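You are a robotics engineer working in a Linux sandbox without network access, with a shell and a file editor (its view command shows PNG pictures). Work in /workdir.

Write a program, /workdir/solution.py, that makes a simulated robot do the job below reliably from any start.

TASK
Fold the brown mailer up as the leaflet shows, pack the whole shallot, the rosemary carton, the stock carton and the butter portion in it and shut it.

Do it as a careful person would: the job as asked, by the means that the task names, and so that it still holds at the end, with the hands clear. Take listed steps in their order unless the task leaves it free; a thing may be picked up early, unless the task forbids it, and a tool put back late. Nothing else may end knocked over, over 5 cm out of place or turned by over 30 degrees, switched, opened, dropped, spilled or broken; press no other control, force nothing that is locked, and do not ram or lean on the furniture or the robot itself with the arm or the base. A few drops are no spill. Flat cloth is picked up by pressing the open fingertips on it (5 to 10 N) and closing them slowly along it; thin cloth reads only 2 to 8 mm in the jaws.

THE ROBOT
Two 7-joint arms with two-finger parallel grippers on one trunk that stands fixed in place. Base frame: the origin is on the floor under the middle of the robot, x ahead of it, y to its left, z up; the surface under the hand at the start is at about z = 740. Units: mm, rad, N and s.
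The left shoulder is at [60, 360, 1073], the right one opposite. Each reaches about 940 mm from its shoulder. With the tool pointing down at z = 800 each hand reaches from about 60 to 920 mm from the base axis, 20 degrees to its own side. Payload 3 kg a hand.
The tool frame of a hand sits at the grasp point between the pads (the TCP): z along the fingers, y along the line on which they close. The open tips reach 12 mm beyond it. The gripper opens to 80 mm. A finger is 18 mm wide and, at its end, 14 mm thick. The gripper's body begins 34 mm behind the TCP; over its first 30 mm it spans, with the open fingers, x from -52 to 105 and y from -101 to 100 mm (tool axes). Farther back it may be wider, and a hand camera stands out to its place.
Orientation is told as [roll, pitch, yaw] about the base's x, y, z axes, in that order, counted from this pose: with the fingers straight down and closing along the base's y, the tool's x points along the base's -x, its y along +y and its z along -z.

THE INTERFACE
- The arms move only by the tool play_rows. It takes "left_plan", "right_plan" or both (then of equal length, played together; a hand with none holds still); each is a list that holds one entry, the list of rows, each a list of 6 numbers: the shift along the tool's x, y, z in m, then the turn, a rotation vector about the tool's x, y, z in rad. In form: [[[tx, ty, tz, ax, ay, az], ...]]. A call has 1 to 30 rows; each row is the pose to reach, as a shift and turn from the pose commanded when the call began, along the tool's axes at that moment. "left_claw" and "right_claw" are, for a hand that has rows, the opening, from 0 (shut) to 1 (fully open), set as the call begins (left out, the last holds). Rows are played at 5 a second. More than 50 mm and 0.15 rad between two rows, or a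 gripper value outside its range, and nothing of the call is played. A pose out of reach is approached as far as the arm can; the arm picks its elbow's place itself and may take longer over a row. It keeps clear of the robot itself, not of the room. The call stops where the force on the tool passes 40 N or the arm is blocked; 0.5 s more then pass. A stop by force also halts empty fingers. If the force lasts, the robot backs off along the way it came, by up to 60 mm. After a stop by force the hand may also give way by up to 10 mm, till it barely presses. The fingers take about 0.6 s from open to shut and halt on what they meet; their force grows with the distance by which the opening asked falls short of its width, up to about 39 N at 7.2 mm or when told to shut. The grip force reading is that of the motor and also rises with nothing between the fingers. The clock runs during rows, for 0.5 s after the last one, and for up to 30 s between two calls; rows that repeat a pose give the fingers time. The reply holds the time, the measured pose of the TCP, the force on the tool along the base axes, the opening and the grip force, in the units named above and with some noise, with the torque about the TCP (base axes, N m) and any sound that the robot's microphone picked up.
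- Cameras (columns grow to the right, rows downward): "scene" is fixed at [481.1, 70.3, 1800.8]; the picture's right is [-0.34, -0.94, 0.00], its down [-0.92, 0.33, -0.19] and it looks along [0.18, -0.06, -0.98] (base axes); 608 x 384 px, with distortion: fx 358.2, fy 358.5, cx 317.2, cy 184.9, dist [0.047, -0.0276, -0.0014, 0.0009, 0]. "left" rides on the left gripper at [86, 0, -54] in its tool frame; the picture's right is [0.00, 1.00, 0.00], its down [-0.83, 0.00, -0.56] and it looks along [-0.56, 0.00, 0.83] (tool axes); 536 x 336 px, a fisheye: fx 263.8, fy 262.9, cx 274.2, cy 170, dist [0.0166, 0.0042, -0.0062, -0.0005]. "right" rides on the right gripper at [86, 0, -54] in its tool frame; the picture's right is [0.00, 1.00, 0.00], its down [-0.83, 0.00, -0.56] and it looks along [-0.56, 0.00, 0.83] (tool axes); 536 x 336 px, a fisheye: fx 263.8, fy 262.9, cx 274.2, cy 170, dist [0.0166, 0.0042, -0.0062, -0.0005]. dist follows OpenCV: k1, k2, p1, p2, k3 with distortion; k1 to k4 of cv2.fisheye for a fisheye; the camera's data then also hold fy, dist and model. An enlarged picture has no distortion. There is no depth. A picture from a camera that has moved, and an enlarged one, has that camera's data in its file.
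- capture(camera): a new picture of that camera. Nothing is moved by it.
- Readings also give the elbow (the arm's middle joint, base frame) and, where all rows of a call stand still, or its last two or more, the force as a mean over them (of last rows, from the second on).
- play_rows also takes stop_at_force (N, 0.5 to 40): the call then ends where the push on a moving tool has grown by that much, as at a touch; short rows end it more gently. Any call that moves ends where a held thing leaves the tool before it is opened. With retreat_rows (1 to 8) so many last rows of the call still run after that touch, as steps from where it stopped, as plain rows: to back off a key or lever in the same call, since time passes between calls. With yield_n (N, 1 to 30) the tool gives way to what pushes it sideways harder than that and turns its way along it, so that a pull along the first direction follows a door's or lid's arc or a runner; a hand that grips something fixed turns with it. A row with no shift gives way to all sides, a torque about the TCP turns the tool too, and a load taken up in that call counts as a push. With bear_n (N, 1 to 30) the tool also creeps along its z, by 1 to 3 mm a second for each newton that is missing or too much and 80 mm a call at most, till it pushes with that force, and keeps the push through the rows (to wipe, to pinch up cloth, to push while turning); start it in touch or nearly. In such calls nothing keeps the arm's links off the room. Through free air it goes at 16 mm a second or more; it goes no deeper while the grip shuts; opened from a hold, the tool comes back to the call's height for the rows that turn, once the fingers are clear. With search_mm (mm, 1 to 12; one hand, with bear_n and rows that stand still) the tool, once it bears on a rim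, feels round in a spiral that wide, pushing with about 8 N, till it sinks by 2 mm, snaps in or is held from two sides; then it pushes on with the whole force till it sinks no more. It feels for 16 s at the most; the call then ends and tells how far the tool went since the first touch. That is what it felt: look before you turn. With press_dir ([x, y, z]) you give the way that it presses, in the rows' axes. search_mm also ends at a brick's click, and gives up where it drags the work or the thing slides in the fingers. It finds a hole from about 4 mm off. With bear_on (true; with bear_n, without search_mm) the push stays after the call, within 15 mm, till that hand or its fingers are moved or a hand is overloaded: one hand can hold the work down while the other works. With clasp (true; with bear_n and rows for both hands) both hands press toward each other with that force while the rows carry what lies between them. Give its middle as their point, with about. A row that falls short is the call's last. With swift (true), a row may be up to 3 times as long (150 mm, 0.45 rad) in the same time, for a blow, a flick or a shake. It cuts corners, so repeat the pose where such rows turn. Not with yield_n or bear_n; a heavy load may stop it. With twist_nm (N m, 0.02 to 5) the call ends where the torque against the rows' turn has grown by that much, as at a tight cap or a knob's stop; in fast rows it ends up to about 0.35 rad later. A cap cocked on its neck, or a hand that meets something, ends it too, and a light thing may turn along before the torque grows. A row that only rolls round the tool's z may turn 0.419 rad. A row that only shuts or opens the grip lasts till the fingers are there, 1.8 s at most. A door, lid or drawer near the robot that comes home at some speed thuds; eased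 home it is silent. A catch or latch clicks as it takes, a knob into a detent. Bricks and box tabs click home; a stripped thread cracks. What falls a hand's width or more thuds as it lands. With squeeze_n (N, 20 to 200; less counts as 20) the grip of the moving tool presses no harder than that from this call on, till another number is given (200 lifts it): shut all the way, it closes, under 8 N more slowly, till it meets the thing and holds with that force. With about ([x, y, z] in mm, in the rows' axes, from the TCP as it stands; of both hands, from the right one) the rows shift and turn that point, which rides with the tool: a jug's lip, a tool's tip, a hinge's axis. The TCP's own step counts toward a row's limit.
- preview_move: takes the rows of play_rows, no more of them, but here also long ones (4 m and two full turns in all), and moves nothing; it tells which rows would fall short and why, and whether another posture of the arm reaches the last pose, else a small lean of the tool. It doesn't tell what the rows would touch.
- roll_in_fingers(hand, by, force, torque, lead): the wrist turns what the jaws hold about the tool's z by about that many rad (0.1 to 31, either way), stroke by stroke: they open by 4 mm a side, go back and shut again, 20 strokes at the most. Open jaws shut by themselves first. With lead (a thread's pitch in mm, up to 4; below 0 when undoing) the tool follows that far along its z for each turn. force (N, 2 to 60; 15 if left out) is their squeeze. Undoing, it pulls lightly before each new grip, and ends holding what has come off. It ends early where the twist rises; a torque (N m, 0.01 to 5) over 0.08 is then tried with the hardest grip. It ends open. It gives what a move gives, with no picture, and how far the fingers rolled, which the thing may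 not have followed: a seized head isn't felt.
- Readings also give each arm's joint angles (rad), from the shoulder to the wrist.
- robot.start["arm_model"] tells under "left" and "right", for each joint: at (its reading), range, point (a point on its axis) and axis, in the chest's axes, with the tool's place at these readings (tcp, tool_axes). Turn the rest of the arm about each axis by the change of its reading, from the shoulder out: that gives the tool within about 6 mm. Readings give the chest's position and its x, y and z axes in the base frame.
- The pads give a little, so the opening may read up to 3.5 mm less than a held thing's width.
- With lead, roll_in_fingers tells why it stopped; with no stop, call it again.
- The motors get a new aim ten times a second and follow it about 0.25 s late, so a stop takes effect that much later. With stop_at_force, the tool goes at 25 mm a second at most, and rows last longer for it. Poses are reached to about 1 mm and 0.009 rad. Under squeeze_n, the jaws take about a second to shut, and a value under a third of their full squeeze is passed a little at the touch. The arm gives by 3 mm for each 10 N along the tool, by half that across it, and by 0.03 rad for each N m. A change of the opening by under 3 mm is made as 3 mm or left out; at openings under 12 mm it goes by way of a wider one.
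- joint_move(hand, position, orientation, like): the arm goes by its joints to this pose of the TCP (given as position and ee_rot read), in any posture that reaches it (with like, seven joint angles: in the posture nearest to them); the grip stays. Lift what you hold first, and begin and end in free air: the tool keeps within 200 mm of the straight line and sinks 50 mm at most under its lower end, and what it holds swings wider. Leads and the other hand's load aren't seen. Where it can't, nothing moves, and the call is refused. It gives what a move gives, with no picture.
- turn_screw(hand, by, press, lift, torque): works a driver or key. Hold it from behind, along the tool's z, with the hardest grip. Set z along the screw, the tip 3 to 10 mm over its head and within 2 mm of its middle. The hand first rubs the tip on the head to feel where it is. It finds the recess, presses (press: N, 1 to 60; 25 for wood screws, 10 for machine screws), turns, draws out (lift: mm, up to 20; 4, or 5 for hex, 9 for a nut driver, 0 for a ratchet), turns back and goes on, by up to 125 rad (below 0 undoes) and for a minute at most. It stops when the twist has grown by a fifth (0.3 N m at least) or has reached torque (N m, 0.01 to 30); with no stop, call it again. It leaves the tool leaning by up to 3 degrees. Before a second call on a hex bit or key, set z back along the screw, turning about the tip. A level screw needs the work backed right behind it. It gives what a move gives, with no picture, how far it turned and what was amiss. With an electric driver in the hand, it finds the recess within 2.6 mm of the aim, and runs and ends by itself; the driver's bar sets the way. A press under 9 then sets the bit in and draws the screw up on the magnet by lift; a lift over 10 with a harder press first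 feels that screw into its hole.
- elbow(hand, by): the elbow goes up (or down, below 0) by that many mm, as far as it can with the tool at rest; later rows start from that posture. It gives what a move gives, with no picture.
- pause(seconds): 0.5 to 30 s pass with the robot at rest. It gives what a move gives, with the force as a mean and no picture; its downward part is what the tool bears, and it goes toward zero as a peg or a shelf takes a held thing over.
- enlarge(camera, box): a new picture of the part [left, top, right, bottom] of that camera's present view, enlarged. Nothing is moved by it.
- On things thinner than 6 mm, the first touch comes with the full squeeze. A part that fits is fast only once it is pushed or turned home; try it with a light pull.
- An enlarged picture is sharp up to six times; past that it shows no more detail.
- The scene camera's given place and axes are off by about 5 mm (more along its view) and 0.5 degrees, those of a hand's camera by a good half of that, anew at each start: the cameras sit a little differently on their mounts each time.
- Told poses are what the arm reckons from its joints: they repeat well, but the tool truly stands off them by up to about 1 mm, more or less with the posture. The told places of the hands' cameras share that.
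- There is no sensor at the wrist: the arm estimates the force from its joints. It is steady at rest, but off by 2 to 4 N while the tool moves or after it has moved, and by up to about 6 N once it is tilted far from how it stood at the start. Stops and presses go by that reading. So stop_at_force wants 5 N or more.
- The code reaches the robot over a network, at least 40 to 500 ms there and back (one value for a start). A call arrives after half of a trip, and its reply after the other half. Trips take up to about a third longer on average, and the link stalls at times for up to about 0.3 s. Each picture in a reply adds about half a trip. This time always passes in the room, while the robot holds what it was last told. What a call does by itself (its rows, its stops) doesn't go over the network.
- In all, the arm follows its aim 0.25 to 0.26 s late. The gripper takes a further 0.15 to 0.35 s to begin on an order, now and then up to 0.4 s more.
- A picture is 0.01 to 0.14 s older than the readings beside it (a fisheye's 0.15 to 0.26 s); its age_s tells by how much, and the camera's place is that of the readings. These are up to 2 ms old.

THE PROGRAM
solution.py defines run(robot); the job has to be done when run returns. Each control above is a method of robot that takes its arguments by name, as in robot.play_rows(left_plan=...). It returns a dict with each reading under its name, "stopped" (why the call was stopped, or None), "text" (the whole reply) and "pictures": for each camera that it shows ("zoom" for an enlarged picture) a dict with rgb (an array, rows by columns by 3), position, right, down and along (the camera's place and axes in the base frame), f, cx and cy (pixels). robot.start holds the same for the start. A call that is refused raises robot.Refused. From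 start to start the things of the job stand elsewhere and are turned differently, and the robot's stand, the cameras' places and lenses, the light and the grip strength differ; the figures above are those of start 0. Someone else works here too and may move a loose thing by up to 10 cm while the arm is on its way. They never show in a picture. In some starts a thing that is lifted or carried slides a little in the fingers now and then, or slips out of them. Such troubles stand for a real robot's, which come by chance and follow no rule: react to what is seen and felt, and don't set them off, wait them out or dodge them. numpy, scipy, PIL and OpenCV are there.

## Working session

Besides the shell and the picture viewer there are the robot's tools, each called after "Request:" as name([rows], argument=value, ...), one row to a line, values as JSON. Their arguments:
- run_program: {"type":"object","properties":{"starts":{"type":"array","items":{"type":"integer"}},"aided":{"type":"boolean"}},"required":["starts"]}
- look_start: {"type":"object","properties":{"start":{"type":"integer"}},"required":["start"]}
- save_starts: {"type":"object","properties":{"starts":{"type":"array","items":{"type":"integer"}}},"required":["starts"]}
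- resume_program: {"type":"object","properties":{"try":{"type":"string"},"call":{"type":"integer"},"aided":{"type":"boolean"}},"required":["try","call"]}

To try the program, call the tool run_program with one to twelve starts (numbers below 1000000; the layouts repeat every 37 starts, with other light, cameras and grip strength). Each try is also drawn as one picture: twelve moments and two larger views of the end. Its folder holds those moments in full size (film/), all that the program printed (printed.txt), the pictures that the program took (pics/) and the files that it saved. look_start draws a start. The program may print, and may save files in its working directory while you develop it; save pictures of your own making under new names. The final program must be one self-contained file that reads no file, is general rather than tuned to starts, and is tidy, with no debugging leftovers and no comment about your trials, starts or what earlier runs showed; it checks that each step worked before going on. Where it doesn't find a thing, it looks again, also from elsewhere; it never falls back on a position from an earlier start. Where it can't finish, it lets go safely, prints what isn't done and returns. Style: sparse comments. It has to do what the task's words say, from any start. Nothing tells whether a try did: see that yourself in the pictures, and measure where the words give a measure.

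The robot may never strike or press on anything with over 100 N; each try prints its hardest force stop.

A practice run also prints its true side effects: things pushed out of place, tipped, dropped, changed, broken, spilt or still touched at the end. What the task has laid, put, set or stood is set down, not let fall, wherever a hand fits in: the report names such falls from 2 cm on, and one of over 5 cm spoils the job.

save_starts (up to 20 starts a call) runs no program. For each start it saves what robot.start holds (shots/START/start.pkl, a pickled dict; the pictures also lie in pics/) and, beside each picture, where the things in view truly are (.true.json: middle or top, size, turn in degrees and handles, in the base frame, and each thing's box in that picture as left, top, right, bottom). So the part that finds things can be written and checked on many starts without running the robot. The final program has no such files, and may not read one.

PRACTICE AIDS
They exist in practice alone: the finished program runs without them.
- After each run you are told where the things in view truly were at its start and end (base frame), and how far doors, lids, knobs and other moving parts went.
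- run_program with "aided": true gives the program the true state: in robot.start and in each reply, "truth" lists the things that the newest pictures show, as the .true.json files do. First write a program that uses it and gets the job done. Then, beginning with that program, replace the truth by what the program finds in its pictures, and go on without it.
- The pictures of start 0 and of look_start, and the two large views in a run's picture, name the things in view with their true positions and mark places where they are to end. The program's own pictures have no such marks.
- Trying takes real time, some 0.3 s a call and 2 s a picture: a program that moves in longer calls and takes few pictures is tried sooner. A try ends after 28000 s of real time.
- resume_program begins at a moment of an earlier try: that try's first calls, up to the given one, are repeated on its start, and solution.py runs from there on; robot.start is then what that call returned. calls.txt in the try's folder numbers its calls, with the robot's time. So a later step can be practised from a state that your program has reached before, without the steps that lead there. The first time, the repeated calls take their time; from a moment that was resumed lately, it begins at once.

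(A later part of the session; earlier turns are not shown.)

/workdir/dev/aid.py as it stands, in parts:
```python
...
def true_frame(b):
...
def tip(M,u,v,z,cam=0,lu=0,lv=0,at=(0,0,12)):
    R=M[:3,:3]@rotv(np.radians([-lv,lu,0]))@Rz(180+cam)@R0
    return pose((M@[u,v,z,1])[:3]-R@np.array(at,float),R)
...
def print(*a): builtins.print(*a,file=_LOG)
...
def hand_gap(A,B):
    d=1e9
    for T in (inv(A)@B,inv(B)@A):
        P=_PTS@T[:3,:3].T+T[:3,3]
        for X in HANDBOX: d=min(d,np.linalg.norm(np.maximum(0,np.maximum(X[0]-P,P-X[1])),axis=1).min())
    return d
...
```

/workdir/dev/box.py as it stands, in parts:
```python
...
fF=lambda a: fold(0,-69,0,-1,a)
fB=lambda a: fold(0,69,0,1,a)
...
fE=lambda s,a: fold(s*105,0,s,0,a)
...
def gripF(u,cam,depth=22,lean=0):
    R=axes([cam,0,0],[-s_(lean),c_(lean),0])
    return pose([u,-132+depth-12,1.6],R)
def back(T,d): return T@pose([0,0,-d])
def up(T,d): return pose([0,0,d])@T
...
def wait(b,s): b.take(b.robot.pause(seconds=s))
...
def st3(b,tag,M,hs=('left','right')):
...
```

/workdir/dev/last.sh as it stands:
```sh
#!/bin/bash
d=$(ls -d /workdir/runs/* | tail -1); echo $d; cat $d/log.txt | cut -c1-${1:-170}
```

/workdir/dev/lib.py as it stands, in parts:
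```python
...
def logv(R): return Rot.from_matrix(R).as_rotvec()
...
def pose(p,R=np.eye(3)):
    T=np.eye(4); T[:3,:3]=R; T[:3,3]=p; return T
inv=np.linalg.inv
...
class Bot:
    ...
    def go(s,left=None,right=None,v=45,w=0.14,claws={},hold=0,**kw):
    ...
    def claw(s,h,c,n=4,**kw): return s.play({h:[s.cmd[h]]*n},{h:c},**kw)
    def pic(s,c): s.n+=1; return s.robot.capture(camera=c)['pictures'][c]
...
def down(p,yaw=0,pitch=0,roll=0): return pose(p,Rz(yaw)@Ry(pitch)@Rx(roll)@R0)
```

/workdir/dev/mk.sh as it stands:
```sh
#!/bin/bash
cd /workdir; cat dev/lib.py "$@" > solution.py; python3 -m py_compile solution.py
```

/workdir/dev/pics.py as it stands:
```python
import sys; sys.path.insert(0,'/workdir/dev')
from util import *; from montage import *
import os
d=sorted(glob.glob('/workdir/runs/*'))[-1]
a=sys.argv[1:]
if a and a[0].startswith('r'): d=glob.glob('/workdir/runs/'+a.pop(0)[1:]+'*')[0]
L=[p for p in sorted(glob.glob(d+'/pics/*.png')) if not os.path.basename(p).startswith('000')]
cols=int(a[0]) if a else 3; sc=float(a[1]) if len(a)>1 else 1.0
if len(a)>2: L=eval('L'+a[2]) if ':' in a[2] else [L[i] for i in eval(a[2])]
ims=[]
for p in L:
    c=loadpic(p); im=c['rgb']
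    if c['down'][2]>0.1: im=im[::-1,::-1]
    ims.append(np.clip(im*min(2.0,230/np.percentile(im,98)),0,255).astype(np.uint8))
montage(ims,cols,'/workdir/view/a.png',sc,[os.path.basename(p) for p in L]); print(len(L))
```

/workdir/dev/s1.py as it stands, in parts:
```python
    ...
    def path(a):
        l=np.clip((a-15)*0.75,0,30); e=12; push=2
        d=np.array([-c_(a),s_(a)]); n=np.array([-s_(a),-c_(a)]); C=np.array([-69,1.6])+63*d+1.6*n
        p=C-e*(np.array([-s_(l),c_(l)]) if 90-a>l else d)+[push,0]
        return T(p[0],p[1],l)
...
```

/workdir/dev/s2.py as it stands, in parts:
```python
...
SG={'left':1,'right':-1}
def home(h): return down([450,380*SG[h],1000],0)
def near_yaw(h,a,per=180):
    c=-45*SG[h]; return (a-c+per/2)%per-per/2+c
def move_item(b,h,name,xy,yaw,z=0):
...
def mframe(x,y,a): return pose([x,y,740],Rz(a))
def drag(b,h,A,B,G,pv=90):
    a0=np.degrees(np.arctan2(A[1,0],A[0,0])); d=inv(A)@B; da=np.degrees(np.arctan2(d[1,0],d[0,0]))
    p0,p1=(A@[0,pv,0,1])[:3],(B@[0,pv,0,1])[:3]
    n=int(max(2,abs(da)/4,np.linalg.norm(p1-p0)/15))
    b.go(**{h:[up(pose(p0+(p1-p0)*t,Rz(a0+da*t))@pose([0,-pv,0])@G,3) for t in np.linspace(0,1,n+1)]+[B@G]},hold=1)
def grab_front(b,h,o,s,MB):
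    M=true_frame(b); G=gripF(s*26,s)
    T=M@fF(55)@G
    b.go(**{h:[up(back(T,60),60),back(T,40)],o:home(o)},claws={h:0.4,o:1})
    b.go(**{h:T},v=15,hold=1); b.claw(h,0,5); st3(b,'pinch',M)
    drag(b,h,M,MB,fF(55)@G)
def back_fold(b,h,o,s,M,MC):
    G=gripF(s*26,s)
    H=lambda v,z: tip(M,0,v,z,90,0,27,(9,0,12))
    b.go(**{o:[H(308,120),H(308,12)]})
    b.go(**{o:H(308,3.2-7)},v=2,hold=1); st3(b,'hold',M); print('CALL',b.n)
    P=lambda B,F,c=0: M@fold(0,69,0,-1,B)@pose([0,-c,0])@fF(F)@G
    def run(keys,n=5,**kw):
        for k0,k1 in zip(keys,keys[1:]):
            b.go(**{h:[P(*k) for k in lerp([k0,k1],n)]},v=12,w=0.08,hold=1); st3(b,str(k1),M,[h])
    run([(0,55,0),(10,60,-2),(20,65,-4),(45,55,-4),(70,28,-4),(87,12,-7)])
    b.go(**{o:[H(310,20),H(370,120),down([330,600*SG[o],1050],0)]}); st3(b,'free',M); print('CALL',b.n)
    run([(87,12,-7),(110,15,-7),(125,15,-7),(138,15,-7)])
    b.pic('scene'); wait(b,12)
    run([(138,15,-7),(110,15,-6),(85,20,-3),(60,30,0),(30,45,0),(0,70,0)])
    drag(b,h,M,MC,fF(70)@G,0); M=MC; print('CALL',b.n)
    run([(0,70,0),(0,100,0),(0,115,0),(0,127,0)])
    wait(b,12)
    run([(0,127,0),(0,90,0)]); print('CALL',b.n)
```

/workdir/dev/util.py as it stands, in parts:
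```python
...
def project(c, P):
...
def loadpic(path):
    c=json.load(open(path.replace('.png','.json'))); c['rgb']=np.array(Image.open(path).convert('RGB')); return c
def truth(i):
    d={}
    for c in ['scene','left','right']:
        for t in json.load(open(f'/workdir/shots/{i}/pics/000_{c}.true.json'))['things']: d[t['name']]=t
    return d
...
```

```bash
cd /workdir; dev/last.sh | grep -v SHORT | cut -c1-130
```

```text
/workdir/runs/035_start5
0 s l(-26 -100 45) F(-2 2 2) w2.9 q[-53,44,55,144,3,11,-189] F=55  c(0 -0 2) y0 t0 
2 hold l(-26 -100 45) F(-2 1 0) w2.9 q[-53,44,55,144,3,11,-189] r(1 306 18) F(4 -1 20) w79.3 q[50,29,-28,138,87,37,-146] F=55  c(0
CALL 2
3 (10, 60, -2) l(-26 -85 76) F(-2 -2 -1) w2.9 q[-36,26,48,145,3,14,-174] F=63 B=4 lid=4  c(0 1 16) y0 t8 
4 (20, 65, -4) l(-26 -65 101) F(-2 -7 0) w3.1 q[-14,16,32,142,-11,23,-153] F=72 B=9 lid=7  c(0 3 28) y0 t16 
5 (45, 55, -4) l(-26 -19 150) F(-2 -7 3) w4.6 q[-2,13,30,133,-23,44,-134] F=69 B=31 lid=9  c(0 17 55) y0 t40 
6 (70, 28, -4) l(-26 29 182) F(-1 -5 4) w3.4 q[0,12,33,128,-19,48,-134] F=35 B=67 lid=1  c(0 43 67) y0 t68 
7 (87, 12, -7) l(-26 70 190) F(-1 -3 8) w4.0 q[4,16,34,123,-21,52,-129] F=21 B=84  c(0 63 70) y0 t84 
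8 free l(-26 70 190) F(1 -2 10) w3.8 q[4,15,34,123,-21,52,-129] r(150 721 311) F(-1 -2 -2) w79.8 q[-13,-36,-27,152,-18,62,-27] F=2
CALL 8
9 (110, 15, -7) l(-26 145 174) F(-1 0 9) w3.3 q[25,37,28,93,-37,87,-114] F=21 B=108  c(0 91 67) y0 t108 
10 (125, 15, -7) l(-25 186 148) F(-0 3 6) w3.1 q[39,54,23,69,-42,107,-114] F=20 B=123  c(1 106 59) y0 t124 
11 (138, 15, -7) l(-23 212 118) F(2 -0 6) w3.1 q[69,85,-45,28,2,122,-139] F=18 B=136 lid=1 LO=-1  c(2 113 49) y0 t138 
14 (110, 15, -6) l(-26 144 171) F(-0 2 2) w2.9 q[86,43,-47,96,5,77,-141] F=12 B=114 LO=-1 RO=-1  c(0 85 65) y0 t114 
15 (85, 20, -3) l(-26 71 190) F(0 1 9) w2.9 q[88,22,-52,121,7,54,-148] F=16 B=90 LO=-1 RO=-1  c(0 56 70) y0 t90 
16 (60, 30, 0) l(-26 -1 174) F(0 2 -1) w2.9 q[81,12,-53,135,15,38,-162] F=30 B=64  c(-1 34 62) y0 t60 
17 (30, 45, 0) l(-26 -65 122) F(-0 3 1) w2.9 q[62,14,-41,141,48,31,-200] F=45 B=63  c(0 10 36) y0 t30 
18 (0, 70, 0) l(-26 -88 51) F(-0 1 0) w2.9 q[1,22,17,141,48,18,-209] F=69 B=63  c(0 1 2) y0 t0 
CALL 19
20 (0, 100, 0) l(-28 -76 54) F(2 -0 2) w2.9 q[40,40,8,104,161,-33,-208] F=82 B=67  c(-2 0 2) y0 t0 left hand out of reach, approac
21 (0, 115, 0) l(-28 -76 54) F(3 -1 4) w2.9 q[40,40,9,104,161,-33,-208] F=82 B=67  c(-2 0 1) y0 t0 left hand out of reach, approac
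22 (0, 127, 0) l(-28 -76 54) F(4 0 4) w2.9 q[39,40,10,104,162,-33,-209] F=82 B=67  c(-2 0 1) y0 t0 left hand out of reach, approac
24 (0, 90, 0) l(-28 -76 54) F(4 1 7) w2.9 q[38,40,10,104,162,-33,-209] F=82 B=67  c(-2 -1 1) y0 t0 left hand out of reach, approac
CALL 24
```

```bash
cd /workdir
python3 - <<'E'
s=open('dev/s2.py').read()
s=s.replace("def back_fold(b,h,o,s,M,MC):","def back_fold(b,h,o,s,M):")
s=s.replace("    drag(b,h,M,MC,fF(70)@G,0); M=MC; print('CALL',b.n)\n","")
s=s.replace("    run([(0,127,0),(0,90,0)]); print('CALL',b.n)\n","""    run([(0,127,0),(0,75,0)]); b.claw(h,0.4,4); st3(b,'open',M,[h])
    b.go(**{h:[back(b.cmd[h],60),home(h)]}); st3(b,'away',M,[h]); print('CALL',b.n)
def turn(b,h,s,MC):
    M=true_frame(b); G=gripF(s*26,s); T=M@fF(75)@G
    b.go(**{h:[up(back(T,60),60),back(T,40)]},claws={h:0.4}); b.go(**{h:T},v=15,hold=1); b.claw(h,0,5); st3(b,'pinch',M,[h])
    b.go(**{h:M@fF(88)@G})
    drag(b,h,M,MC,fF(88)@G,0); st3(b,'turned',MC,[h]); print('CALL',b.n)
""")
open('dev/s2.py','w').write(s)
E
cat > dev/m.py <<'E'
SHOWQ=True
def main(b):
    MB=mframe(480,120,180)
    grab_front(b,'left','right',1,MB); st3(b,'s',MB,['left'])
    back_fold(b,'left','right',1,MB)
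    turn(b,'right',1,mframe(500,0,-90))
E
dev/mk.sh dev/aid.py dev/box.py dev/s2.py dev/m.py; sed -n 28,33p runs/031_start5/calls.txt
```

```text
28 82.2 s play_rows
29 84.3 s play_rows
30 86.0 s play_rows
31 88.2 s play_rows
32 94.8 s play_rows
33 96.5 s play_rows
```

Request:
resume_program(try="031_start5", call=31, aided=true)

```text
start 5: the program ran to its end; ended at 195 s after 33 calls; force stops 0; side effects: tower pod01 was pushed out of place; picture: runs/036_start5/film.png
truly, at the start (base frame, mm): brown mailer middle [613.0, 9.0, 742.0], turned -172.0 degrees; whole shallot middle [640.0, 304.0, 755.0], turned -166.0 degrees; brown mailer inside top [614.0, 5.0, 743.0], turned -172.0 degrees; rosemary carton middle [480.0, 249.0, 751.0], turned -50.0 degrees; stock carton middle [588.0, -419.0, 751.0], turned 68.0 degrees; butter portion middle [448.0, -336.0, 751.0], turned 58.0 degrees; brown mailer right lid wing middle [523.0, -208.0, 742.0], turned to 0.0 degrees (shut 90.0, open 0.0); brown mailer front wall middle [599.0, 108.0, 742.0], turned to -0.0 degrees (shut 90.0, open 0.0); brown mailer lid middle [642.0, -189.0, 742.0], turned to -0.0 degrees (shut 90.0, open 0.0); brown mailer tuck flap middle [655.0, -283.0, 742.0], turned to 0.0 degrees (shut 90.0, open 0.0); brown mailer left front ear middle [734.0, 126.0, 742.0], turned to -0.0 degrees (shut 90.0, open 0.0); brown mailer right back ear middle [493.0, -109.0, 742.0], turned to -0.0 degrees (shut 90.0, open 0.0); brown mailer right front ear middle [465.0, 88.0, 742.0], turned to -0.0 degrees (shut 90.0, open 0.0); brown mailer back wall middle [628.0, -91.0, 742.0], turned to 0.0 degrees (shut 90.0, open 0.0); brown mailer left outer wall middle [752.0,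 29.0, 742.0], turned to 0.0 degrees (shut 90.0, open 0.0); brown mailer right outer wall middle [475.0, -11.0, 742.0], turned to 0.0 degrees (shut 90.0, open 0.0)
truly, at the end (base frame, mm): brown mailer middle [578.0, 433.0, 759.0], turned 164.0 degrees; brown mailer inside top [577.0, 429.0, 760.0], turned 164.0 degrees; stock carton middle [588.0, -419.0, 751.0], turned 68.0 degrees; butter portion middle [439.0, -410.0, 751.0], turned 0.0 degrees; brown mailer tuck flap middle [519.0, 229.0, 915.0], turned to 0.2 degrees (shut 90.0, open 0.0); brown mailer lid middle [536.0, 288.0, 842.0], turned to -0.1 degrees (shut 90.0, open 0.0); brown mailer right lid wing middle [420.0, 320.0, 843.0], turned to 0.2 degrees (shut 90.0, open 0.0); brown mailer left lid wing middle [652.0, 254.0, 843.0], turned to 0.1 degrees (shut 90.0, open 0.0); brown mailer right back ear middle [423.0, 388.0, 765.0], turned to 0.1 degrees (shut 90.0, open 0.0); brown mailer right front ear middle [466.0, 535.0, 807.0], turned to 0.0 degrees (shut 90.0, open 0.0); brown mailer back wall middle [554.0, 349.0, 766.0], turned to 64.8 degrees (shut 90.0, open 0.0); brown mailer right outer wall middle [443.0, 471.0, 759.0], turned to 0.5 degrees (shut 90.0, open 0.0); brown mailer right wall top middle [410.0, 481.0, 760.0], turned to -0.1 degrees (shut 90.0, open 0.0); brown mailer front wall middle [597.0, 498.0, 808.0], turned to 73.9 degrees (shut 90.0, open 0.0); brown mailer right inner wall middle [377.0, 490.0, 760.0], turned to -0.0 degrees (shut 90.0, open 0.0); dark roast pod middle [419.0, 568.0, 762.0], turned -40.0 degrees
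truly, parts that move: brown mailer right lid wing turns from 90 (shut) to 0 (open) degrees: 0 at the start, 0 to 0.2 on the way, 0.2 at the end; brown mailer front wall turns from 90 (shut) to 0 (open) degrees: -0 at the start, -0 to 125.9 on the way, 73.9 at the end; brown mailer lid turns from 90 (shut) to 0 (open) degrees: -0 at the start, -0.4 to 8.8 on the way, -0.1 at the end; brown mailer tuck flap turns from 90 (shut) to 0 (open) degrees: 0 at the start, -0.1 to 0.3 on the way, 0.2 at the end; brown mailer left front ear turns from 90 (shut) to 0 (open) degrees: -0 at the start, -0 to -0 on the way, 0 at the end; brown mailer right back ear turns from 90 (shut) to 0 (open) degrees: -0 at the start, -0 to 0.2 on the way, 0.1 at the end; brown mailer right front ear turns from 90 (shut) to 0 (open) degrees: -0 at the start, -0 to -0 on the way, 0 at the end; brown mailer back wall turns from 90 (shut) to 0 (open) degrees: 0 at the start, 0 to 136.3 on the way, 64.8 at the end
```

```bash
cd /workdir; dev/last.sh | cut -c1-130
```

```text
/workdir/runs/036_start5
3 pinch l(26 -100 45) F(-1 3 1) w2.9 q[-8,37,33,124,59,14,-32] r(218 361 260) F(-0 -1 1) w79.8 q[18,-23,-21,153,-11,50,5] F=55  c(
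4 s l(27 -100 45) F(-1 2 -0) w2.9 q[-27,24,39,147,68,21,-56] F=55  c(0 -0 2) y0 t0 
6 hold l(26 -99 45) F(-3 2 -0) w2.9 q[-27,24,39,147,68,21,-56] r(1 305 18) F(5 -1 21) w79.3 q[50,29,-28,138,87,37,-146] F=55  c(0 
CALL 6
7 (10, 60, -2) l(26 -85 75) F(-2 -4 -1) w2.9 q[-11,14,32,151,47,16,-26] F=63 lid=3  c(0 1 16) y0 t8 
8 (20, 65, -4) l(26 -64 101) F(-1 -7 0) w3.1 q[9,8,14,151,6,20,17] F=72 B=9 lid=7  c(0 4 29) y0 t16 
9 (45, 55, -4) l(26 -20 150) F(-1 -6 2) w4.6 q[18,5,13,142,-16,40,44] F=68 B=31 lid=9  c(0 17 55) y0 t40 
10 (70, 28, -4) l(26 29 182) F(-1 -4 2) w3.6 q[21,4,15,137,-11,45,44] F=35 B=67 lid=1  c(0 44 66) y0 t68 
11 (87, 12, -7) l(26 70 189) F(0 -2 11) w4.5 q[23,8,17,131,-13,49,49] F=24 B=84  c(-1 62 70) y0 t84 
12 free l(26 70 189) F(2 -2 12) w4.6 q[23,7,17,131,-13,49,49] r(149 720 311) F(-1 -1 -0) w79.8 q[-13,-36,-27,152,-18,62,-27] F=24 
CALL 12
13 (110, 15, -7) l(25 146 173) F(-2 1 11) w3.8 q[37,29,16,102,-28,82,66] F=23 B=107  c(-1 91 67) y0 t108 
14 (125, 15, -7) l(26 187 146) F(1 2 6) w3.4 q[47,46,13,80,-33,101,67] F=19 B=124  c(0 106 59) y0 t125 
15 (138, 15, -7) l(26 215 116) F(1 1 6) w3.1 q[56,67,8,52,-37,120,63] F=18 B=136 lid=2 RO=-1  c(0 116 50) y0 t138 
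18 (110, 15, -6) l(26 145 170) F(0 1 3) w2.9 q[37,29,16,103,-28,81,66] F=12 B=114 LO=-1 RO=-1  c(0 86 65) y0 t114 
19 (85, 20, -3) l(26 71 190) F(2 2 7) w2.9 q[25,9,16,128,-17,54,53] F=16 B=90 LO=-1 RO=-1  c(0 57 70) y0 t90 
20 (60, 30, 0) l(26 -0 174) F(-1 2 -0) w2.9 q[18,1,13,144,0,35,31] F=30 B=64  c(-1 35 62) y0 t60 
21 (30, 45, 0) l(26 -65 122) F(-1 2 1) w2.9 q[13,4,11,152,37,22,-10] F=45 B=63  c(-1 9 37) y0 t30 
22 (0, 70, 0) l(27 -87 52) F(-2 -0 1) w2.9 q[6,17,16,148,61,16,-38] F=69 B=63  c(0 1 2) y0 t1 
23 (0, 100, 0) l(26 -60 54) F(-2 -0 1) w2.9 q[53,19,-25,146,-1,21,30] F=98 B=64  c(-1 2 2) y0 t0 
24 (0, 115, 0) l(26 -46 50) F(0 -0 1) w2.9 q[66,25,-32,139,-12,35,45] F=114 B=66  c(0 2 2) y0 t0 
25 (0, 127, 0) l(26 -37 44) F(0 0 1) w2.9 q[71,32,-33,131,-16,46,52] F=126 B=58  c(0 2 1) y0 t0 
27 (0, 75, 0) l(26 -83 53) F(-1 1 -1) w2.9 q[9,17,15,149,48,13,-24] F=75 B=63  c(0 -0 2) y0 t0 
28 open l(26 -83 53) F(-1 2 -1) w31.8 q[9,17,15,149,48,13,-24] F=74 B=63  c(0 -0 1) y0 t0 
29 away l(30 -260 260) F(-1 2 -2) w31.8 q[-5,-22,2,153,1,49,-3] F=74  c(0 -0 1) y0 t0 
CALL 29
GAP 0
SHORT right 93 0.01 right hand out of reach, approached as far as the arm can: row 19 (row 19: the arm would meet the other arm; s
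ABORT 30 right hand out of reach, approached as far as the arm can: row 19 (row 19: the arm would meet the other arm; short by 40.
```

```bash
cd /workdir; python3 - <<'E'
s=open('dev/s2.py').read()
s=s.replace("def home(h): return down([450,380*SG[h],1000],0)","""def home(h): return down([450,380*SG[h],1000],0)
def far(h): return down([330,600*SG[h],1050],0)
def high(T,z=1060): return up(T,max(0,z-T[2,3]))""")
s=s.replace("b.go(**{h:[up(back(T,60),60),back(T,40)]},claws={h:0.4}); b.go(**{h:T},v=15,hold=1); b.claw(h,0,5); st3(b,'pinch',M,[h])","o='left' if h=='right' else 'right'; b.go(**{o:far(o)})\n    b.go(**{h:[high(back(T,60)),back(T,40)]},claws={h:0.4}); b.go(**{h:T},v=15,hold=1); b.claw(h,0,5); st3(b,'pinch',M,[h])")
open('dev/s2.py','w').write(s)
E
cat > dev/m.py <<'E'
SHOWQ=True
def main(b):
    turn(b,'right',1,mframe(500,0,-90))
    b.go(left=[high(down([480,230,1000],-90)),down([480,260,900],-90,0,0)]); b.pic('left'); b.pic('scene')
    b.go(left=tip(mframe(500,0,-90),-250,0,110,180,-45)); b.pic('left'); st3(b,'look',mframe(500,0,-90))
E
dev/mk.sh dev/aid.py dev/box.py dev/s2.py dev/m.py; sed -n 58,62p runs/036_start5/calls.txt
```

```text
58 183.0 s play_rows
59 185.1 s play_rows
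60 187.6 s play_rows
61 193.0 s play_rows
62 193.4 s capture
```

Request:
resume_program(try="036_start5", call=60, aided=true)

```text
start 5: the program ran to its end; ended at 215 s after 11 calls; force stops 0; side effects: kit box front is still touched; picture: runs/037_start5/film.png
truly, at the start (base frame, mm): brown mailer middle [613.0, 9.0, 742.0], turned -172.0 degrees; whole shallot middle [640.0, 304.0, 755.0], turned -166.0 degrees; brown mailer inside top [614.0, 5.0, 743.0], turned -172.0 degrees; rosemary carton middle [480.0, 249.0, 751.0], turned -50.0 degrees; stock carton middle [588.0, -419.0, 751.0], turned 68.0 degrees; butter portion middle [448.0, -336.0, 751.0], turned 58.0 degrees; brown mailer right lid wing middle [523.0, -208.0, 742.0], turned to 0.0 degrees (shut 90.0, open 0.0); brown mailer front wall middle [599.0, 108.0, 742.0], turned to -0.0 degrees (shut 90.0, open 0.0); brown mailer lid middle [642.0, -189.0, 742.0], turned to -0.0 degrees (shut 90.0, open 0.0); brown mailer tuck flap middle [655.0, -283.0, 742.0], turned to 0.0 degrees (shut 90.0, open 0.0); brown mailer left front ear middle [734.0, 126.0, 742.0], turned to -0.0 degrees (shut 90.0, open 0.0); brown mailer right back ear middle [493.0, -109.0, 742.0], turned to -0.0 degrees (shut 90.0, open 0.0); brown mailer right front ear middle [465.0, 88.0, 742.0], turned to -0.0 degrees (shut 90.0, open 0.0); brown mailer back wall middle [628.0, -91.0, 742.0], turned to 0.0 degrees (shut 90.0, open 0.0); brown mailer left outer wall middle [752.0, 29.0, 742.0], turned to 0.0 degrees (shut 90.0, open 0.0); brown mailer right outer wall middle [475.0, -11.0, 742.0], turned to 0.0 degrees (shut 90.0, open 0.0)
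truly, at the end (base frame, mm): brown mailer middle [500.0, -2.0, 742.0], turned -90.0 degrees; whole shallot middle [690.0, 369.0, 755.0], turned 180.0 degrees; brown mailer inside top [504.0, -2.0, 743.0], turned -90.0 degrees; stock carton middle [588.0, -419.0, 751.0], turned 68.0 degrees; butter portion middle [439.0, -410.0, 751.0], turned 0.0 degrees; brown mailer front wall middle [430.0, -2.0, 774.0], turned to 87.3 degrees (shut 90.0, open 0.0); brown mailer right front ear middle [430.0, -138.0, 773.0], turned to 0.0 degrees (shut 90.0, open 0.0); brown mailer left inner wall middle [501.0, 207.0, 742.0], turned to -0.0 degrees (shut 90.0, open 0.0); brown mailer left wall top middle [501.0, 173.0, 742.0], turned to -0.0 degrees (shut 90.0, open 0.0); brown mailer right outer wall middle [500.0, -142.0, 742.0], turned to 0.4 degrees (shut 90.0, open 0.0); brown mailer back wall middle [583.0, -2.0, 770.0], turned to 64.6 degrees (shut 90.0, open 0.0); brown mailer left front ear middle [431.0, 134.0, 773.0], turned to 0.0 degrees (shut 90.0, open 0.0); brown mailer left outer wall middle [501.0, 138.0, 742.0], turned to 0.2 degrees (shut 90.0, open 0.0); brown mailer right wall top middle [500.0, -177.0, 742.0], turned to -0.0 degrees (shut 90.0, open 0.0); brown mailer left back ear middle [583.0, 134.0, 769.0], turned to 0.1 degrees (shut 90.0, open 0.0); brown mailer left lid wing middle [628.0, 118.0, 861.0], turned to 0.1 degrees (shut 90.0, open 0.0)
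truly, parts that move: brown mailer right lid wing turns from 90 (shut) to 0 (open) degrees: 0 at the start, 0 to 0.2 on the way, 0.2 at the end; brown mailer front wall turns from 90 (shut) to 0 (open) degrees: -0 at the start, -0 to 125.9 on the way, 87.3 at the end; brown mailer lid turns from 90 (shut) to 0 (open) degrees: -0 at the start, -0.4 to 8.8 on the way, -0.4 at the end; brown mailer tuck flap turns from 90 (shut) to 0 (open) degrees: 0 at the start, -0.1 to 0.3 on the way, -0 at the end; brown mailer left front ear turns from 90 (shut) to 0 (open) degrees: -0 at the start, -0 to -0 on the way, 0 at the end; brown mailer right back ear turns from 90 (shut) to 0 (open) degrees: -0 at the start, -0 to 0.2 on the way, 0.1 at the end; brown mailer right front ear turns from 90 (shut) to 0 (open) degrees: -0 at the start, -0 to -0 on the way, 0 at the end; brown mailer back wall turns from 90 (shut) to 0 (open) degrees: 0 at the start, 0 to 136.3 on the way, 64.6 at the end
```

```bash
cd /workdir; dev/last.sh | cut -c1-190; python3 dev/pics.py 2 1.0
```

```text
/workdir/runs/037_start5
4 pinch r(25 -81 52) F(-1 -0 1) w2.9 q[37,57,27,77,-33,68,74] F=75 B=63  c(0 2 2) y0 t0 
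6 turned r(27 -70 55) F(-2 1 -0) w2.9 q[-8,34,45,134,-54,31,-9] F=87 B=64  c(2 0 2) y0 t1 
CALL 6
11 look l(-258 1 119) F(2 1 1) w31.8 q[8,12,-8,142,68,52,-146] r(27 -70 54) F(-1 1 -0) w2.9 q[-8,34,45,134,-54,30,-9] F=87 B=65  c(2 0 2) y0 t0 
3
```

View /workdir/view/a.png

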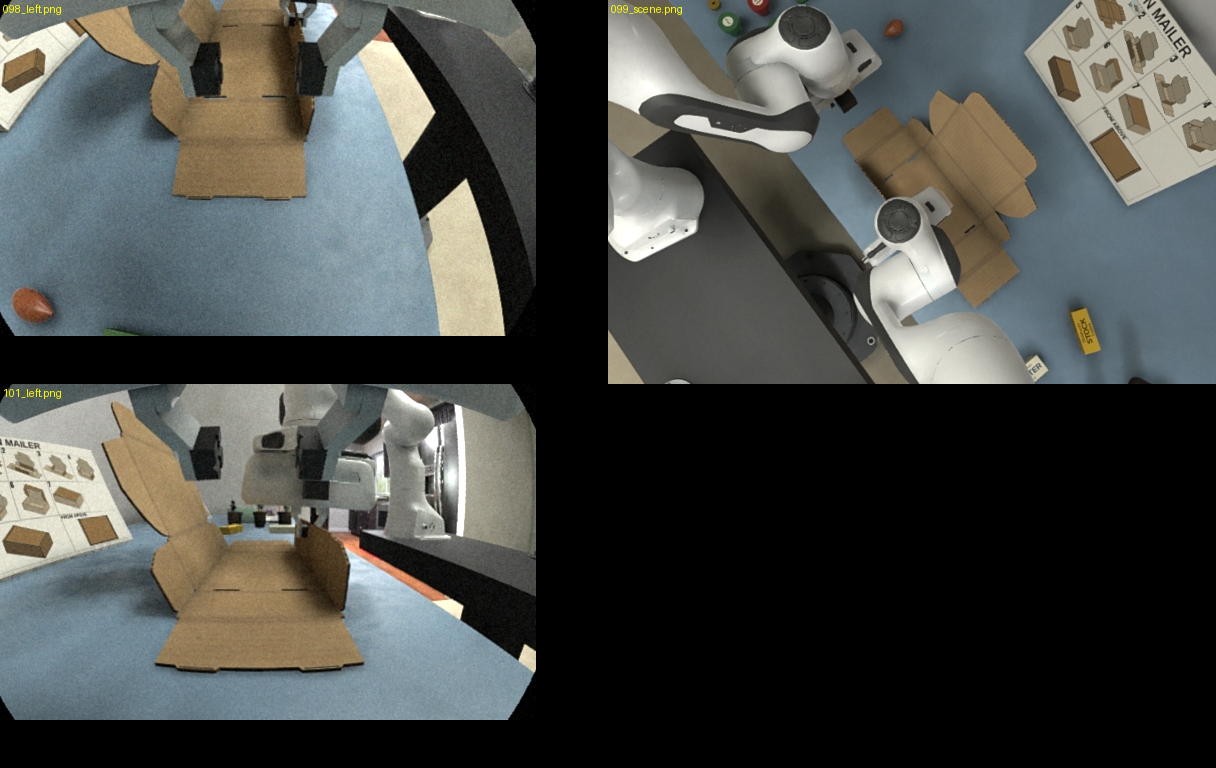

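```bash
cd /workdir
cat >> dev/box.py <<'E'
def rows_of(b,h,P):
    I=inv(b.cmd[h]); return [[[float(v) for v in np.r_[(I@T)[:3,3]/1000,logv((I@T)[:3,:3])]] for T in P]]
def preview(b,**plans):
    r=b.robot.preview_move(**{h+'_plan':rows_of(b,h,P) for h,P in plans.items()}); b.n+=1
    return r['text']
E
cat > dev/m.py <<'E'
def main(b):
    M=mframe(500,0,-90)
    for u,l in ((26,0),(26,15),(26,25),(45,15),(45,25),(60,20),(60,30)):
        H=M@fF(90)@gripF(u,1,22,l)
        for nm,W in (('ear15',tip(M,-72,-35,28,180,-15)),('ear30',tip(M,-72,-35,28,180,-30)),('roll',tip(M,-95,0,66,-90)),('end',tip(M,-105,0,28,-90))):
            t=preview(b,right=[H,H,H],left=[high(pose([0,200,0])@W),pose([0,200,0])@W,W])
            print(u,l,nm,round(hand_gap(H,W)),t.replace('\n',' ')[:130])
E
dev/mk.sh dev/aid.py dev/box.py dev/s2.py dev/m.py
```

```text
(no output)
```

Request:
resume_program(try="037_start5", call=66, aided=true)

```text
start 5: the program ran to its end; ended at 218 s after 28 calls; force stops 0; side effects: kit box front is still touched; picture: runs/038_start5/film.png
truly, at the start (base frame, mm): brown mailer middle [613.0, 9.0, 742.0], turned -172.0 degrees; whole shallot middle [640.0, 304.0, 755.0], turned -166.0 degrees; brown mailer inside top [614.0, 5.0, 743.0], turned -172.0 degrees; rosemary carton middle [480.0, 249.0, 751.0], turned -50.0 degrees; stock carton middle [588.0, -419.0, 751.0], turned 68.0 degrees; butter portion middle [448.0, -336.0, 751.0], turned 58.0 degrees; brown mailer right lid wing middle [523.0, -208.0, 742.0], turned to 0.0 degrees (shut 90.0, open 0.0); brown mailer front wall middle [599.0, 108.0, 742.0], turned to -0.0 degrees (shut 90.0, open 0.0); brown mailer lid middle [642.0, -189.0, 742.0], turned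 to -0.0 degrees (shut 90.0, open 0.0); brown mailer tuck flap middle [655.0, -283.0, 742.0], turned to 0.0 degrees (shut 90.0, open 0.0); brown mailer left front ear middle [734.0, 126.0, 742.0], turned to -0.0 degrees (shut 90.0, open 0.0); brown mailer right back ear middle [493.0, -109.0, 742.0], turned to -0.0 degrees (shut 90.0, open 0.0); brown mailer right front ear middle [465.0, 88.0, 742.0], turned to -0.0 degrees (shut 90.0, open 0.0); brown mailer back wall middle [628.0, -91.0, 742.0], turned to 0.0 degrees (shut 90.0, open 0.0); brown mailer left outer wall middle [752.0, 29.0, 742.0], turned to 0.0 degrees (shut 90.0, open 0.0); brown mailer right outer wall middle [475.0, -11.0, 742.0], turned to 0.0 degrees (shut 90.0, open 0.0)
truly, at the end (base frame, mm): brown mailer middle [500.0, -2.0, 742.0], turned -90.0 degrees; whole shallot middle [690.0, 369.0, 755.0], turned 180.0 degrees; brown mailer inside top [504.0, -2.0, 744.0], turned -90.0 degrees; rosemary carton middle [541.0, 389.0, 751.0], turned 0.0 degrees; stock carton middle [588.0, -419.0, 751.0], turned 68.0 degrees; butter portion middle [439.0, -410.0, 751.0], turned 0.0 degrees; brown mailer front wall middle [430.0, -2.0, 774.0], turned to 87.2 degrees (shut 90.0, open 0.0); brown mailer right front ear middle [429.0, -138.0, 773.0], turned to 0.0 degrees (shut 90.0, open 0.0); brown mailer right outer wall middle [500.0, -142.0, 743.0], turned to 0.4 degrees (shut 90.0, open 0.0); brown mailer back wall middle [583.0, -3.0, 770.0], turned to 64.3 degrees (shut 90.0, open 0.0); brown mailer left front ear middle [431.0, 134.0, 773.0], turned to 0.0 degrees (shut 90.0, open 0.0); brown mailer right wall top middle [499.0, -177.0, 743.0], turned to -0.0 degrees (shut 90.0, open 0.0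); brown mailer left outer wall middle [501.0, 138.0, 742.0], turned to 0.1 degrees (shut 90.0, open 0.0); brown mailer right back ear middle [582.0, -139.0, 769.0], turned to 0.1 degrees (shut 90.0, open 0.0); brown mailer right inner wall middle [499.0, -211.0, 743.0], turned to -0.0 degrees (shut 90.0, open 0.0); brown mailer lid middle [627.0, -3.0, 859.0], turned to -0.4 degrees (shut 90.0, open 0.0)
truly, parts that move: brown mailer right lid wing turns from 90 (shut) to 0 (open) degrees: 0 at the start, 0 to 0 on the way, 0 at the end; brown mailer front wall turns from 90 (shut) to 0 (open) degrees: -0 at the start, -0 to 87.4 on the way, 87.2 at the end; brown mailer lid turns from 90 (shut) to 0 (open) degrees: -0 at the start, -0.4 to -0 on the way, -0.4 at the end; brown mailer tuck flap turns from 90 (shut) to 0 (open) degrees: 0 at the start, 0 to 0 on the way, 0 at the end; brown mailer left front ear turns from 90 (shut) to 0 (open) degrees: -0 at the start, -0 to -0 on the way, 0 at the end; brown mailer right back ear turns from 90 (shut) to 0 (open) degrees: -0 at the start, -0 to 0.1 on the way, 0.1 at the end; brown mailer right front ear turns from 90 (shut) to 0 (open) degrees: -0 at the start, -0 to -0 on the way, 0 at the end; brown mailer back wall turns from 90 (shut) to 0 (open) degrees: 0 at the start, 0 to 64.3 on the way, 64.3 at the end
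```

```bash
cd /workdir; dev/last.sh | cut -c1-150
```

```text
/workdir/runs/038_start5
26 0 ear15 11 every row is in reach
26 0 ear30 29 every row is in reach
26 0 roll 0 every row is in reach
26 0 end 0 every row is in reach
26 15 ear15 27 every row is in reach
26 15 ear30 43 every row is in reach
26 15 roll 1 every row is in reach
26 15 end 13 every row is in reach
26 25 ear15 38 every row is in reach
26 25 ear30 54 every row is in reach
26 25 roll 16 every row is in reach
26 25 end 20 every row is in reach
45 15 ear15 45 every row is in reach
45 15 ear30 62 every row is in reach
45 15 roll 20 every row is in reach
45 15 end 30 every row is in reach
45 25 ear15 56 every row is in reach
45 25 ear30 73 every row is in reach
45 25 roll 30 every row is in reach
45 25 end 34 every row is in reach
60 20 ear15 65 every row is in reach
60 20 ear30 82 every row is in reach
60 20 roll 34 every row is in reach
60 20 end 40 every row is in reach
60 30 ear15 77 every row is in reach
60 30 ear30 93 every row is in reach
60 30 roll 40 every row is in reach
60 30 end 48 every row is in reach
```

```bash
cd /workdir
cat > dev/s3.py <<'E'
def touch(M,R,p,n,half=(9,13.5)):
    Rm=M[:3,:3].T@R
    d=max(abs(Rm[:,0]@n)*half[0]+abs(Rm[:,1]@n)*half[1],0)
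    return pose((M@np.r_[p+n*d,1])[:3]-R[:,2]*12,R)
def hold_front(b,h,s,M,u=45,lean=25,F=90,depth=7,a0=75):
    G=gripF(s*u,s,21,lean)
    if b.r[h+'_grip_width']<10:
        b.go(**{h:M@fF(a0)@gripF(s*26,s)}); b.claw(h,0.3,3)
    else: b.go(**{h:[high(M@fF(a0)@back(G,60)),M@fF(a0)@back(G,50)]},claws={h:0.3})
    b.go(**{h:M@fF(a0)@G},v=15,hold=1); b.claw(h,0,4)
    b.go(**{h:M@fF(F)@G}); b.go(**{h:up(M@fF(F)@G,-depth)},v=2,hold=1); st3(b,'hold',M,[h])
def ear(b,w,s,M,back_,A,top=135):
    W=fB(A) if back_ else fF(A); sv=1 if back_ else -1
    def T(e,r=45,extra=0):
        X=W@fE(s,e); lean=np.interp(e,[20,80],[42,25]) if back_ else 25
        R=tip(M,0,0,0,0 if s>0 else 180,s*lean)[:3,:3]
        return touch(M,R,(X@[s*(105+r),sv*(69+27),-extra,1])[:3],-X[:3,2])
    out=lambda X,d,z=0: pose(M[:3,:3]@[s*d,0,z])@X
    S=T(0,50,12)
    b.go(**{w:[out(S,70,60),S]},v=25,claws={w:0})
    for e0,e1 in ((0,45),(45,90),(90,top)):
        b.go(**{w:[T(e,np.interp(e,[0,40],[50,45])) for e in np.linspace(e0,e1,7)[1:]]},v=8,hold=1); st3(b,f'e{e1}',M,[w])
    wait(b,10)
    b.go(**{w:[T(e) for e in np.arange(top-10,59,-10)]+[out(T(60),60,50)]},v=15); st3(b,'off',M)
E
cat > dev/m.py <<'E'
def main(b):
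    M=true_frame(b)
    hold_front(b,'right',1,M); M=true_frame(b)
    b.go(left=[down([480,330,1000],-90)])
    ear(b,'left',-1,M,False,90); print('CALL',b.n)
    ear(b,'left',-1,M,True,65); print('CALL',b.n)
    b.go(left=tip(M,-250,0,110,180,-45)); b.pic('left')
E
dev/mk.sh dev/aid.py dev/box.py dev/s2.py dev/s3.py dev/m.py
```

```text
(no output)
```

Request:
resume_program(try="037_start5", call=66, aided=true)

```text
start 5: the program ran to its end; ended at 251 s after 17 calls; force stops 1, the hardest at 40 N; side effects: kit box front is still touched; kit box left back ear is still touched; picture: runs/039_start5/film.png
truly, at the start (base frame, mm): brown mailer middle [613.0, 9.0, 742.0], turned -172.0 degrees; whole shallot middle [640.0, 304.0, 755.0], turned -166.0 degrees; brown mailer inside top [614.0, 5.0, 743.0], turned -172.0 degrees; rosemary carton middle [480.0, 249.0, 751.0], turned -50.0 degrees; stock carton middle [588.0, -419.0, 751.0], turned 68.0 degrees; butter portion middle [448.0, -336.0, 751.0], turned 58.0 degrees; brown mailer right lid wing middle [523.0, -208.0, 742.0], turned to 0.0 degrees (shut 90.0, open 0.0); brown mailer front wall middle [599.0, 108.0, 742.0], turned to -0.0 degrees (shut 90.0, open 0.0); brown mailer lid middle [642.0, -189.0, 742.0], turned to -0.0 degrees (shut 90.0, open 0.0); brown mailer tuck flap middle [655.0, -283.0, 742.0], turned to 0.0 degrees (shut 90.0, open 0.0); brown mailer left front ear middle [734.0, 126.0, 742.0], turned to -0.0 degrees (shut 90.0, open 0.0); brown mailer right back ear middle [493.0, -109.0, 742.0], turned to -0.0 degrees (shut 90.0, open 0.0); brown mailer right front ear middle [465.0, 88.0, 742.0], turned to -0.0 degrees (shut 90.0, open 0.0);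 brown mailer back wall middle [628.0, -91.0, 742.0], turned to 0.0 degrees (shut 90.0, open 0.0); brown mailer left outer wall middle [752.0, 29.0, 742.0], turned to 0.0 degrees (shut 90.0, open 0.0); brown mailer right outer wall middle [475.0, -11.0, 742.0], turned to 0.0 degrees (shut 90.0, open 0.0)
truly, at the end (base frame, mm): brown mailer middle [501.0, -3.0, 742.0], turned -90.0 degrees; whole shallot middle [690.0, 369.0, 755.0], turned 180.0 degrees; brown mailer inside top [505.0, -3.0, 743.0], turned -90.0 degrees; rosemary carton middle [541.0, 389.0, 751.0], turned 0.0 degrees; stock carton middle [588.0, -419.0, 751.0], turned 68.0 degrees; butter portion middle [439.0, -410.0, 751.0], turned 0.0 degrees; brown mailer left back ear middle [581.0, 133.0, 770.0], turned to 2.0 degrees (shut 90.0, open 0.0); brown mailer front wall middle [432.0, -3.0, 773.0], turned to 89.7 degrees (shut 90.0, open 0.0); brown mailer right front ear middle [433.0, -139.0, 772.0], turned to 0.0 degrees (shut 90.0, open 0.0); brown mailer left lid wing middle [622.0, 118.0, 863.0], turned to 0.1 degrees (shut 90.0, open 0.0); brown mailer left wall top middle [501.0, 172.0, 742.0], turned to -0.0 degrees (shut 90.0, open 0.0); brown mailer left outer wall middle [501.0, 137.0, 742.0], turned to 0.1 degrees (shut 90.0, open 0.0); brown mailer left inner wall middle [501.0, 206.0, 742.0], turned to -0.0 degrees (shut 90.0, open 0.0); brown mailer right outer wall middle [502.0, -143.0, 742.0], turned to 0.3 degrees (shut 90.0, open 0.0); brown mailer left front ear middle [462.0, 107.0, 772.0], turned to 79.7 degrees (shut 90.0, open 0.0); brown mailer back wall middle [583.0, -3.0, 771.0], turned to 67.3 degrees (shut 90.0, open 0.0)
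truly, parts that move: brown mailer right lid wing turns from 90 (shut) to 0 (open) degrees: 0 at the start, 0 to 0 on the way, 0 at the end; brown mailer front wall turns from 90 (shut) to 0 (open) degrees: -0 at the start, -0 to 90.2 on the way, 89.7 at the end; brown mailer lid turns from 90 (shut) to 0 (open) degrees: -0 at the start, -0.4 to -0 on the way, -0.4 at the end; brown mailer tuck flap turns from 90 (shut) to 0 (open) degrees: 0 at the start, 0 to 0 on the way, 0 at the end; brown mailer left front ear turns from 90 (shut) to 0 (open) degrees: -0 at the start, -0 to 134.7 on the way, 79.7 at the end; brown mailer right back ear turns from 90 (shut) to 0 (open) degrees: -0 at the start, -0 to 0.1 on the way, 0.1 at the end; brown mailer right front ear turns from 90 (shut) to 0 (open) degrees: -0 at the start, -0 to -0 on the way, 0 at the end; brown mailer back wall turns from 90 (shut) to 0 (open) degrees: 0 at the start, 0 to 67.3 on the way, 67.3 at the end
```

```bash
cd /workdir; dev/last.sh | cut -c1-190; python3 dev/pics.py 2 1.0
```

```text
/workdir/runs/039_start5
6 hold r(45 -68 55) F(-3 -0 16) w2.9 F=90 B=66  c(1 1 2) y0 t0 
9 e45 l(-155 -49 39) F(2 -1 -1) w0.0 F=90 B=66 LFe=44  c(-0 0 2) y0 t0 
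10 e90 l(-120 -24 40) F(0 1 2) w0.0 F=90 B=66 LFe=90  c(-0 0 2) y0 t0 
11 e135 l(-91 -25 40) F(1 1 0) w0.0 F=90 B=66 LFe=135  c(-0 0 2) y0 t0 
13 off l(-207 -38 90) F(3 1 -0) w0.0 r(44 -69 54) F(-1 -1 15) w2.9 F=90 B=66 LFe=80  c(-0 0 1) y0 t0 
CALL 13
ABORT 14 stops so far: 1, the hardest at 40 N / stopped in row 10 (left hand): the force on the tool passed its limit at 40 N (the readings are from after the stop); the 
3
```

View /workdir/view/a.png

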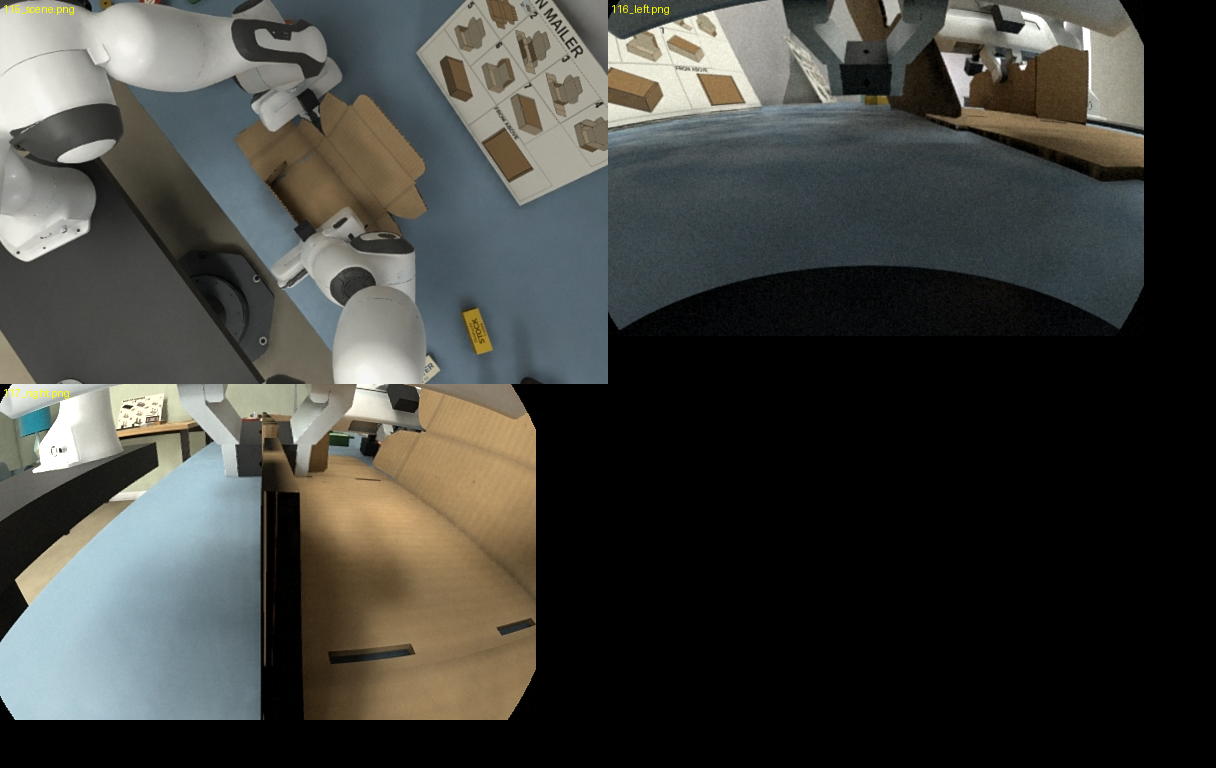

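```bash
cd /workdir; cat dev/util.py; ls runs/003_start0/pics runs/004_start0/pics | head -70 | tr '\n' ' '
```

```text
import numpy as np, cv2, json, pickle, glob
from PIL import Image
def project(c, P):
    P=np.asarray(P,float); d=P-np.asarray(c['position'])
    x=d@np.asarray(c['right']); y=d@np.asarray(c['down']); z=d@np.asarray(c['along'])
    m=c.get('model'); f=c['f']; fy=c.get('fy',f)
    if m=='fisheye':
        r=np.hypot(x,y); th=np.arctan2(r,z); k=c['dist']; t2=th*th
        s=th*(1+t2*(k[0]+t2*(k[1]+t2*(k[2]+t2*k[3]))))/np.maximum(r,1e-9)
        u,v=x*s,y*s
    else:
        z=np.maximum(z,1e-6); u,v=x/z,y/z
        if m=='radial':
            k1,k2,p1,p2,k3=c['dist']; r2=np.minimum(u*u+v*v,2.0); s=1+r2*(k1+r2*(k2+r2*k3))
            u,v=u*s+2*p1*u*v+p2*(r2+2*u*u), v*s+p1*(r2+2*v*v)+2*p2*u*v
    return np.stack([f*u+c['cx'],fy*v+c['cy']],-1)
def loadpic(path):
    c=json.load(open(path.replace('.png','.json'))); c['rgb']=np.array(Image.open(path).convert('RGB')); return c
def truth(i):
    d={}
    for c in ['scene','left','right']:
        for t in json.load(open(f'/workdir/shots/{i}/pics/000_{c}.true.json'))['things']: d[t['name']]=t
    return d
def topview(c,x0,x1,y0,y1,res,z=743):
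    X,Y=np.meshgrid(np.arange(x1,x0,-res),np.arange(y1,y0,-res),indexing='ij')
    uv=project(c,np.stack([X,Y,np.full_like(X,z,dtype=float)],-1)).astype(np.float32)
    return cv2.remap(c['rgb'],uv[...,0],uv[...,1],cv2.INTER_CUBIC)
runs/003_start0/pics: 000_left.json 000_left.png 000_right.json 000_right.png 000_scene.json 000_scene.png 001_zoom.json 001_zoom.png 002_zoom.json 002_zoom.png 003_zoom.json 003_zoom.png 004_zoom.json 004_zoom.png 005_zoom.json 005_zoom.png 006_zoom.json 006_zoom.png 007_zoom.json 007_zoom.png  runs/004_start0/pics: 000_left.json 000_left.png 000_right.json 000_right.png 000_scene.json 000_scene.png 002_scene.json 002_scene.png 003_zoom.json 003_zoom.png 004_zoom.json 004_zoom.png 005_zoom.json 005_zoom.png 006_zoom.json 006_zoom.png 007_zoom.json 007_zoom.png 010_left.json 010_left.png 011_zoom.json 011_zoom.png 013_left.json 013_left.png 014_zoom.json 014_zoom.png 017_left.json 017_left.png 018_zoom.json 018_zoom.png 021_left.json 021_left.png 022_zoom.json 022_zoom.png 023_right.json 023_right.png 024_scene.json 024_scene.png 
```

```bash
cd /workdir; cat > dev/t1.py <<'E'
import sys; sys.path.insert(0,'dev')
from util import *
t=truth(0); m=t['brown mailer']; a=np.radians(m['yaw']); print(m)
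res=0.5
U,V=np.meshgrid(np.arange(-270,270,res),np.arange(350,-160,-res))
P=np.stack([m['centre'][0]+U*np.cos(a)-V*np.sin(a),m['centre'][1]+U*np.sin(a)+V*np.cos(a),np.full_like(U,743)],-1)
out=np.zeros(U.shape+(3,),np.uint8); best=np.zeros(U.shape)
for p in sorted(glob.glob('runs/004_start0/pics/00[3-7]_zoom.png')):
    c=loadpic(p); uv=project(c,P).astype(np.float32); h,w=c['rgb'].shape[:2]
    ok=(uv[...,0]>1)&(uv[...,0]<w-2)&(uv[...,1]>1)&(uv[...,1]<h-2)&(c['f']>best); print(p,c['f'],h,w)
    out[ok]=cv2.remap(c['rgb'],uv[...,0],uv[...,1],cv2.INTER_CUBIC)[ok]; best[ok]=c['f']
np.save('view/flat.npy',out); Image.fromarray(out).save('view/a.png')
E
python3 dev/t1.py
```

```text
{'name': 'brown mailer', 'centre': [540.0, 45.0, 742.0], 'size': [216.0, 138.0, 3.0], 'yaw': 157.0, 'tilt': 0, 'foot_top_z': [740.0, 743.0], 'box': [376, -4, 514, 156]}
runs/004_start0/pics/003_zoom.png 1969.7 384 608
runs/004_start0/pics/004_zoom.png 1969.7 384 608
runs/004_start0/pics/005_zoom.png 1983.8 384 608
runs/004_start0/pics/006_zoom.png 1967.4 384 608
runs/004_start0/pics/007_zoom.png 1972.0 384 608
```

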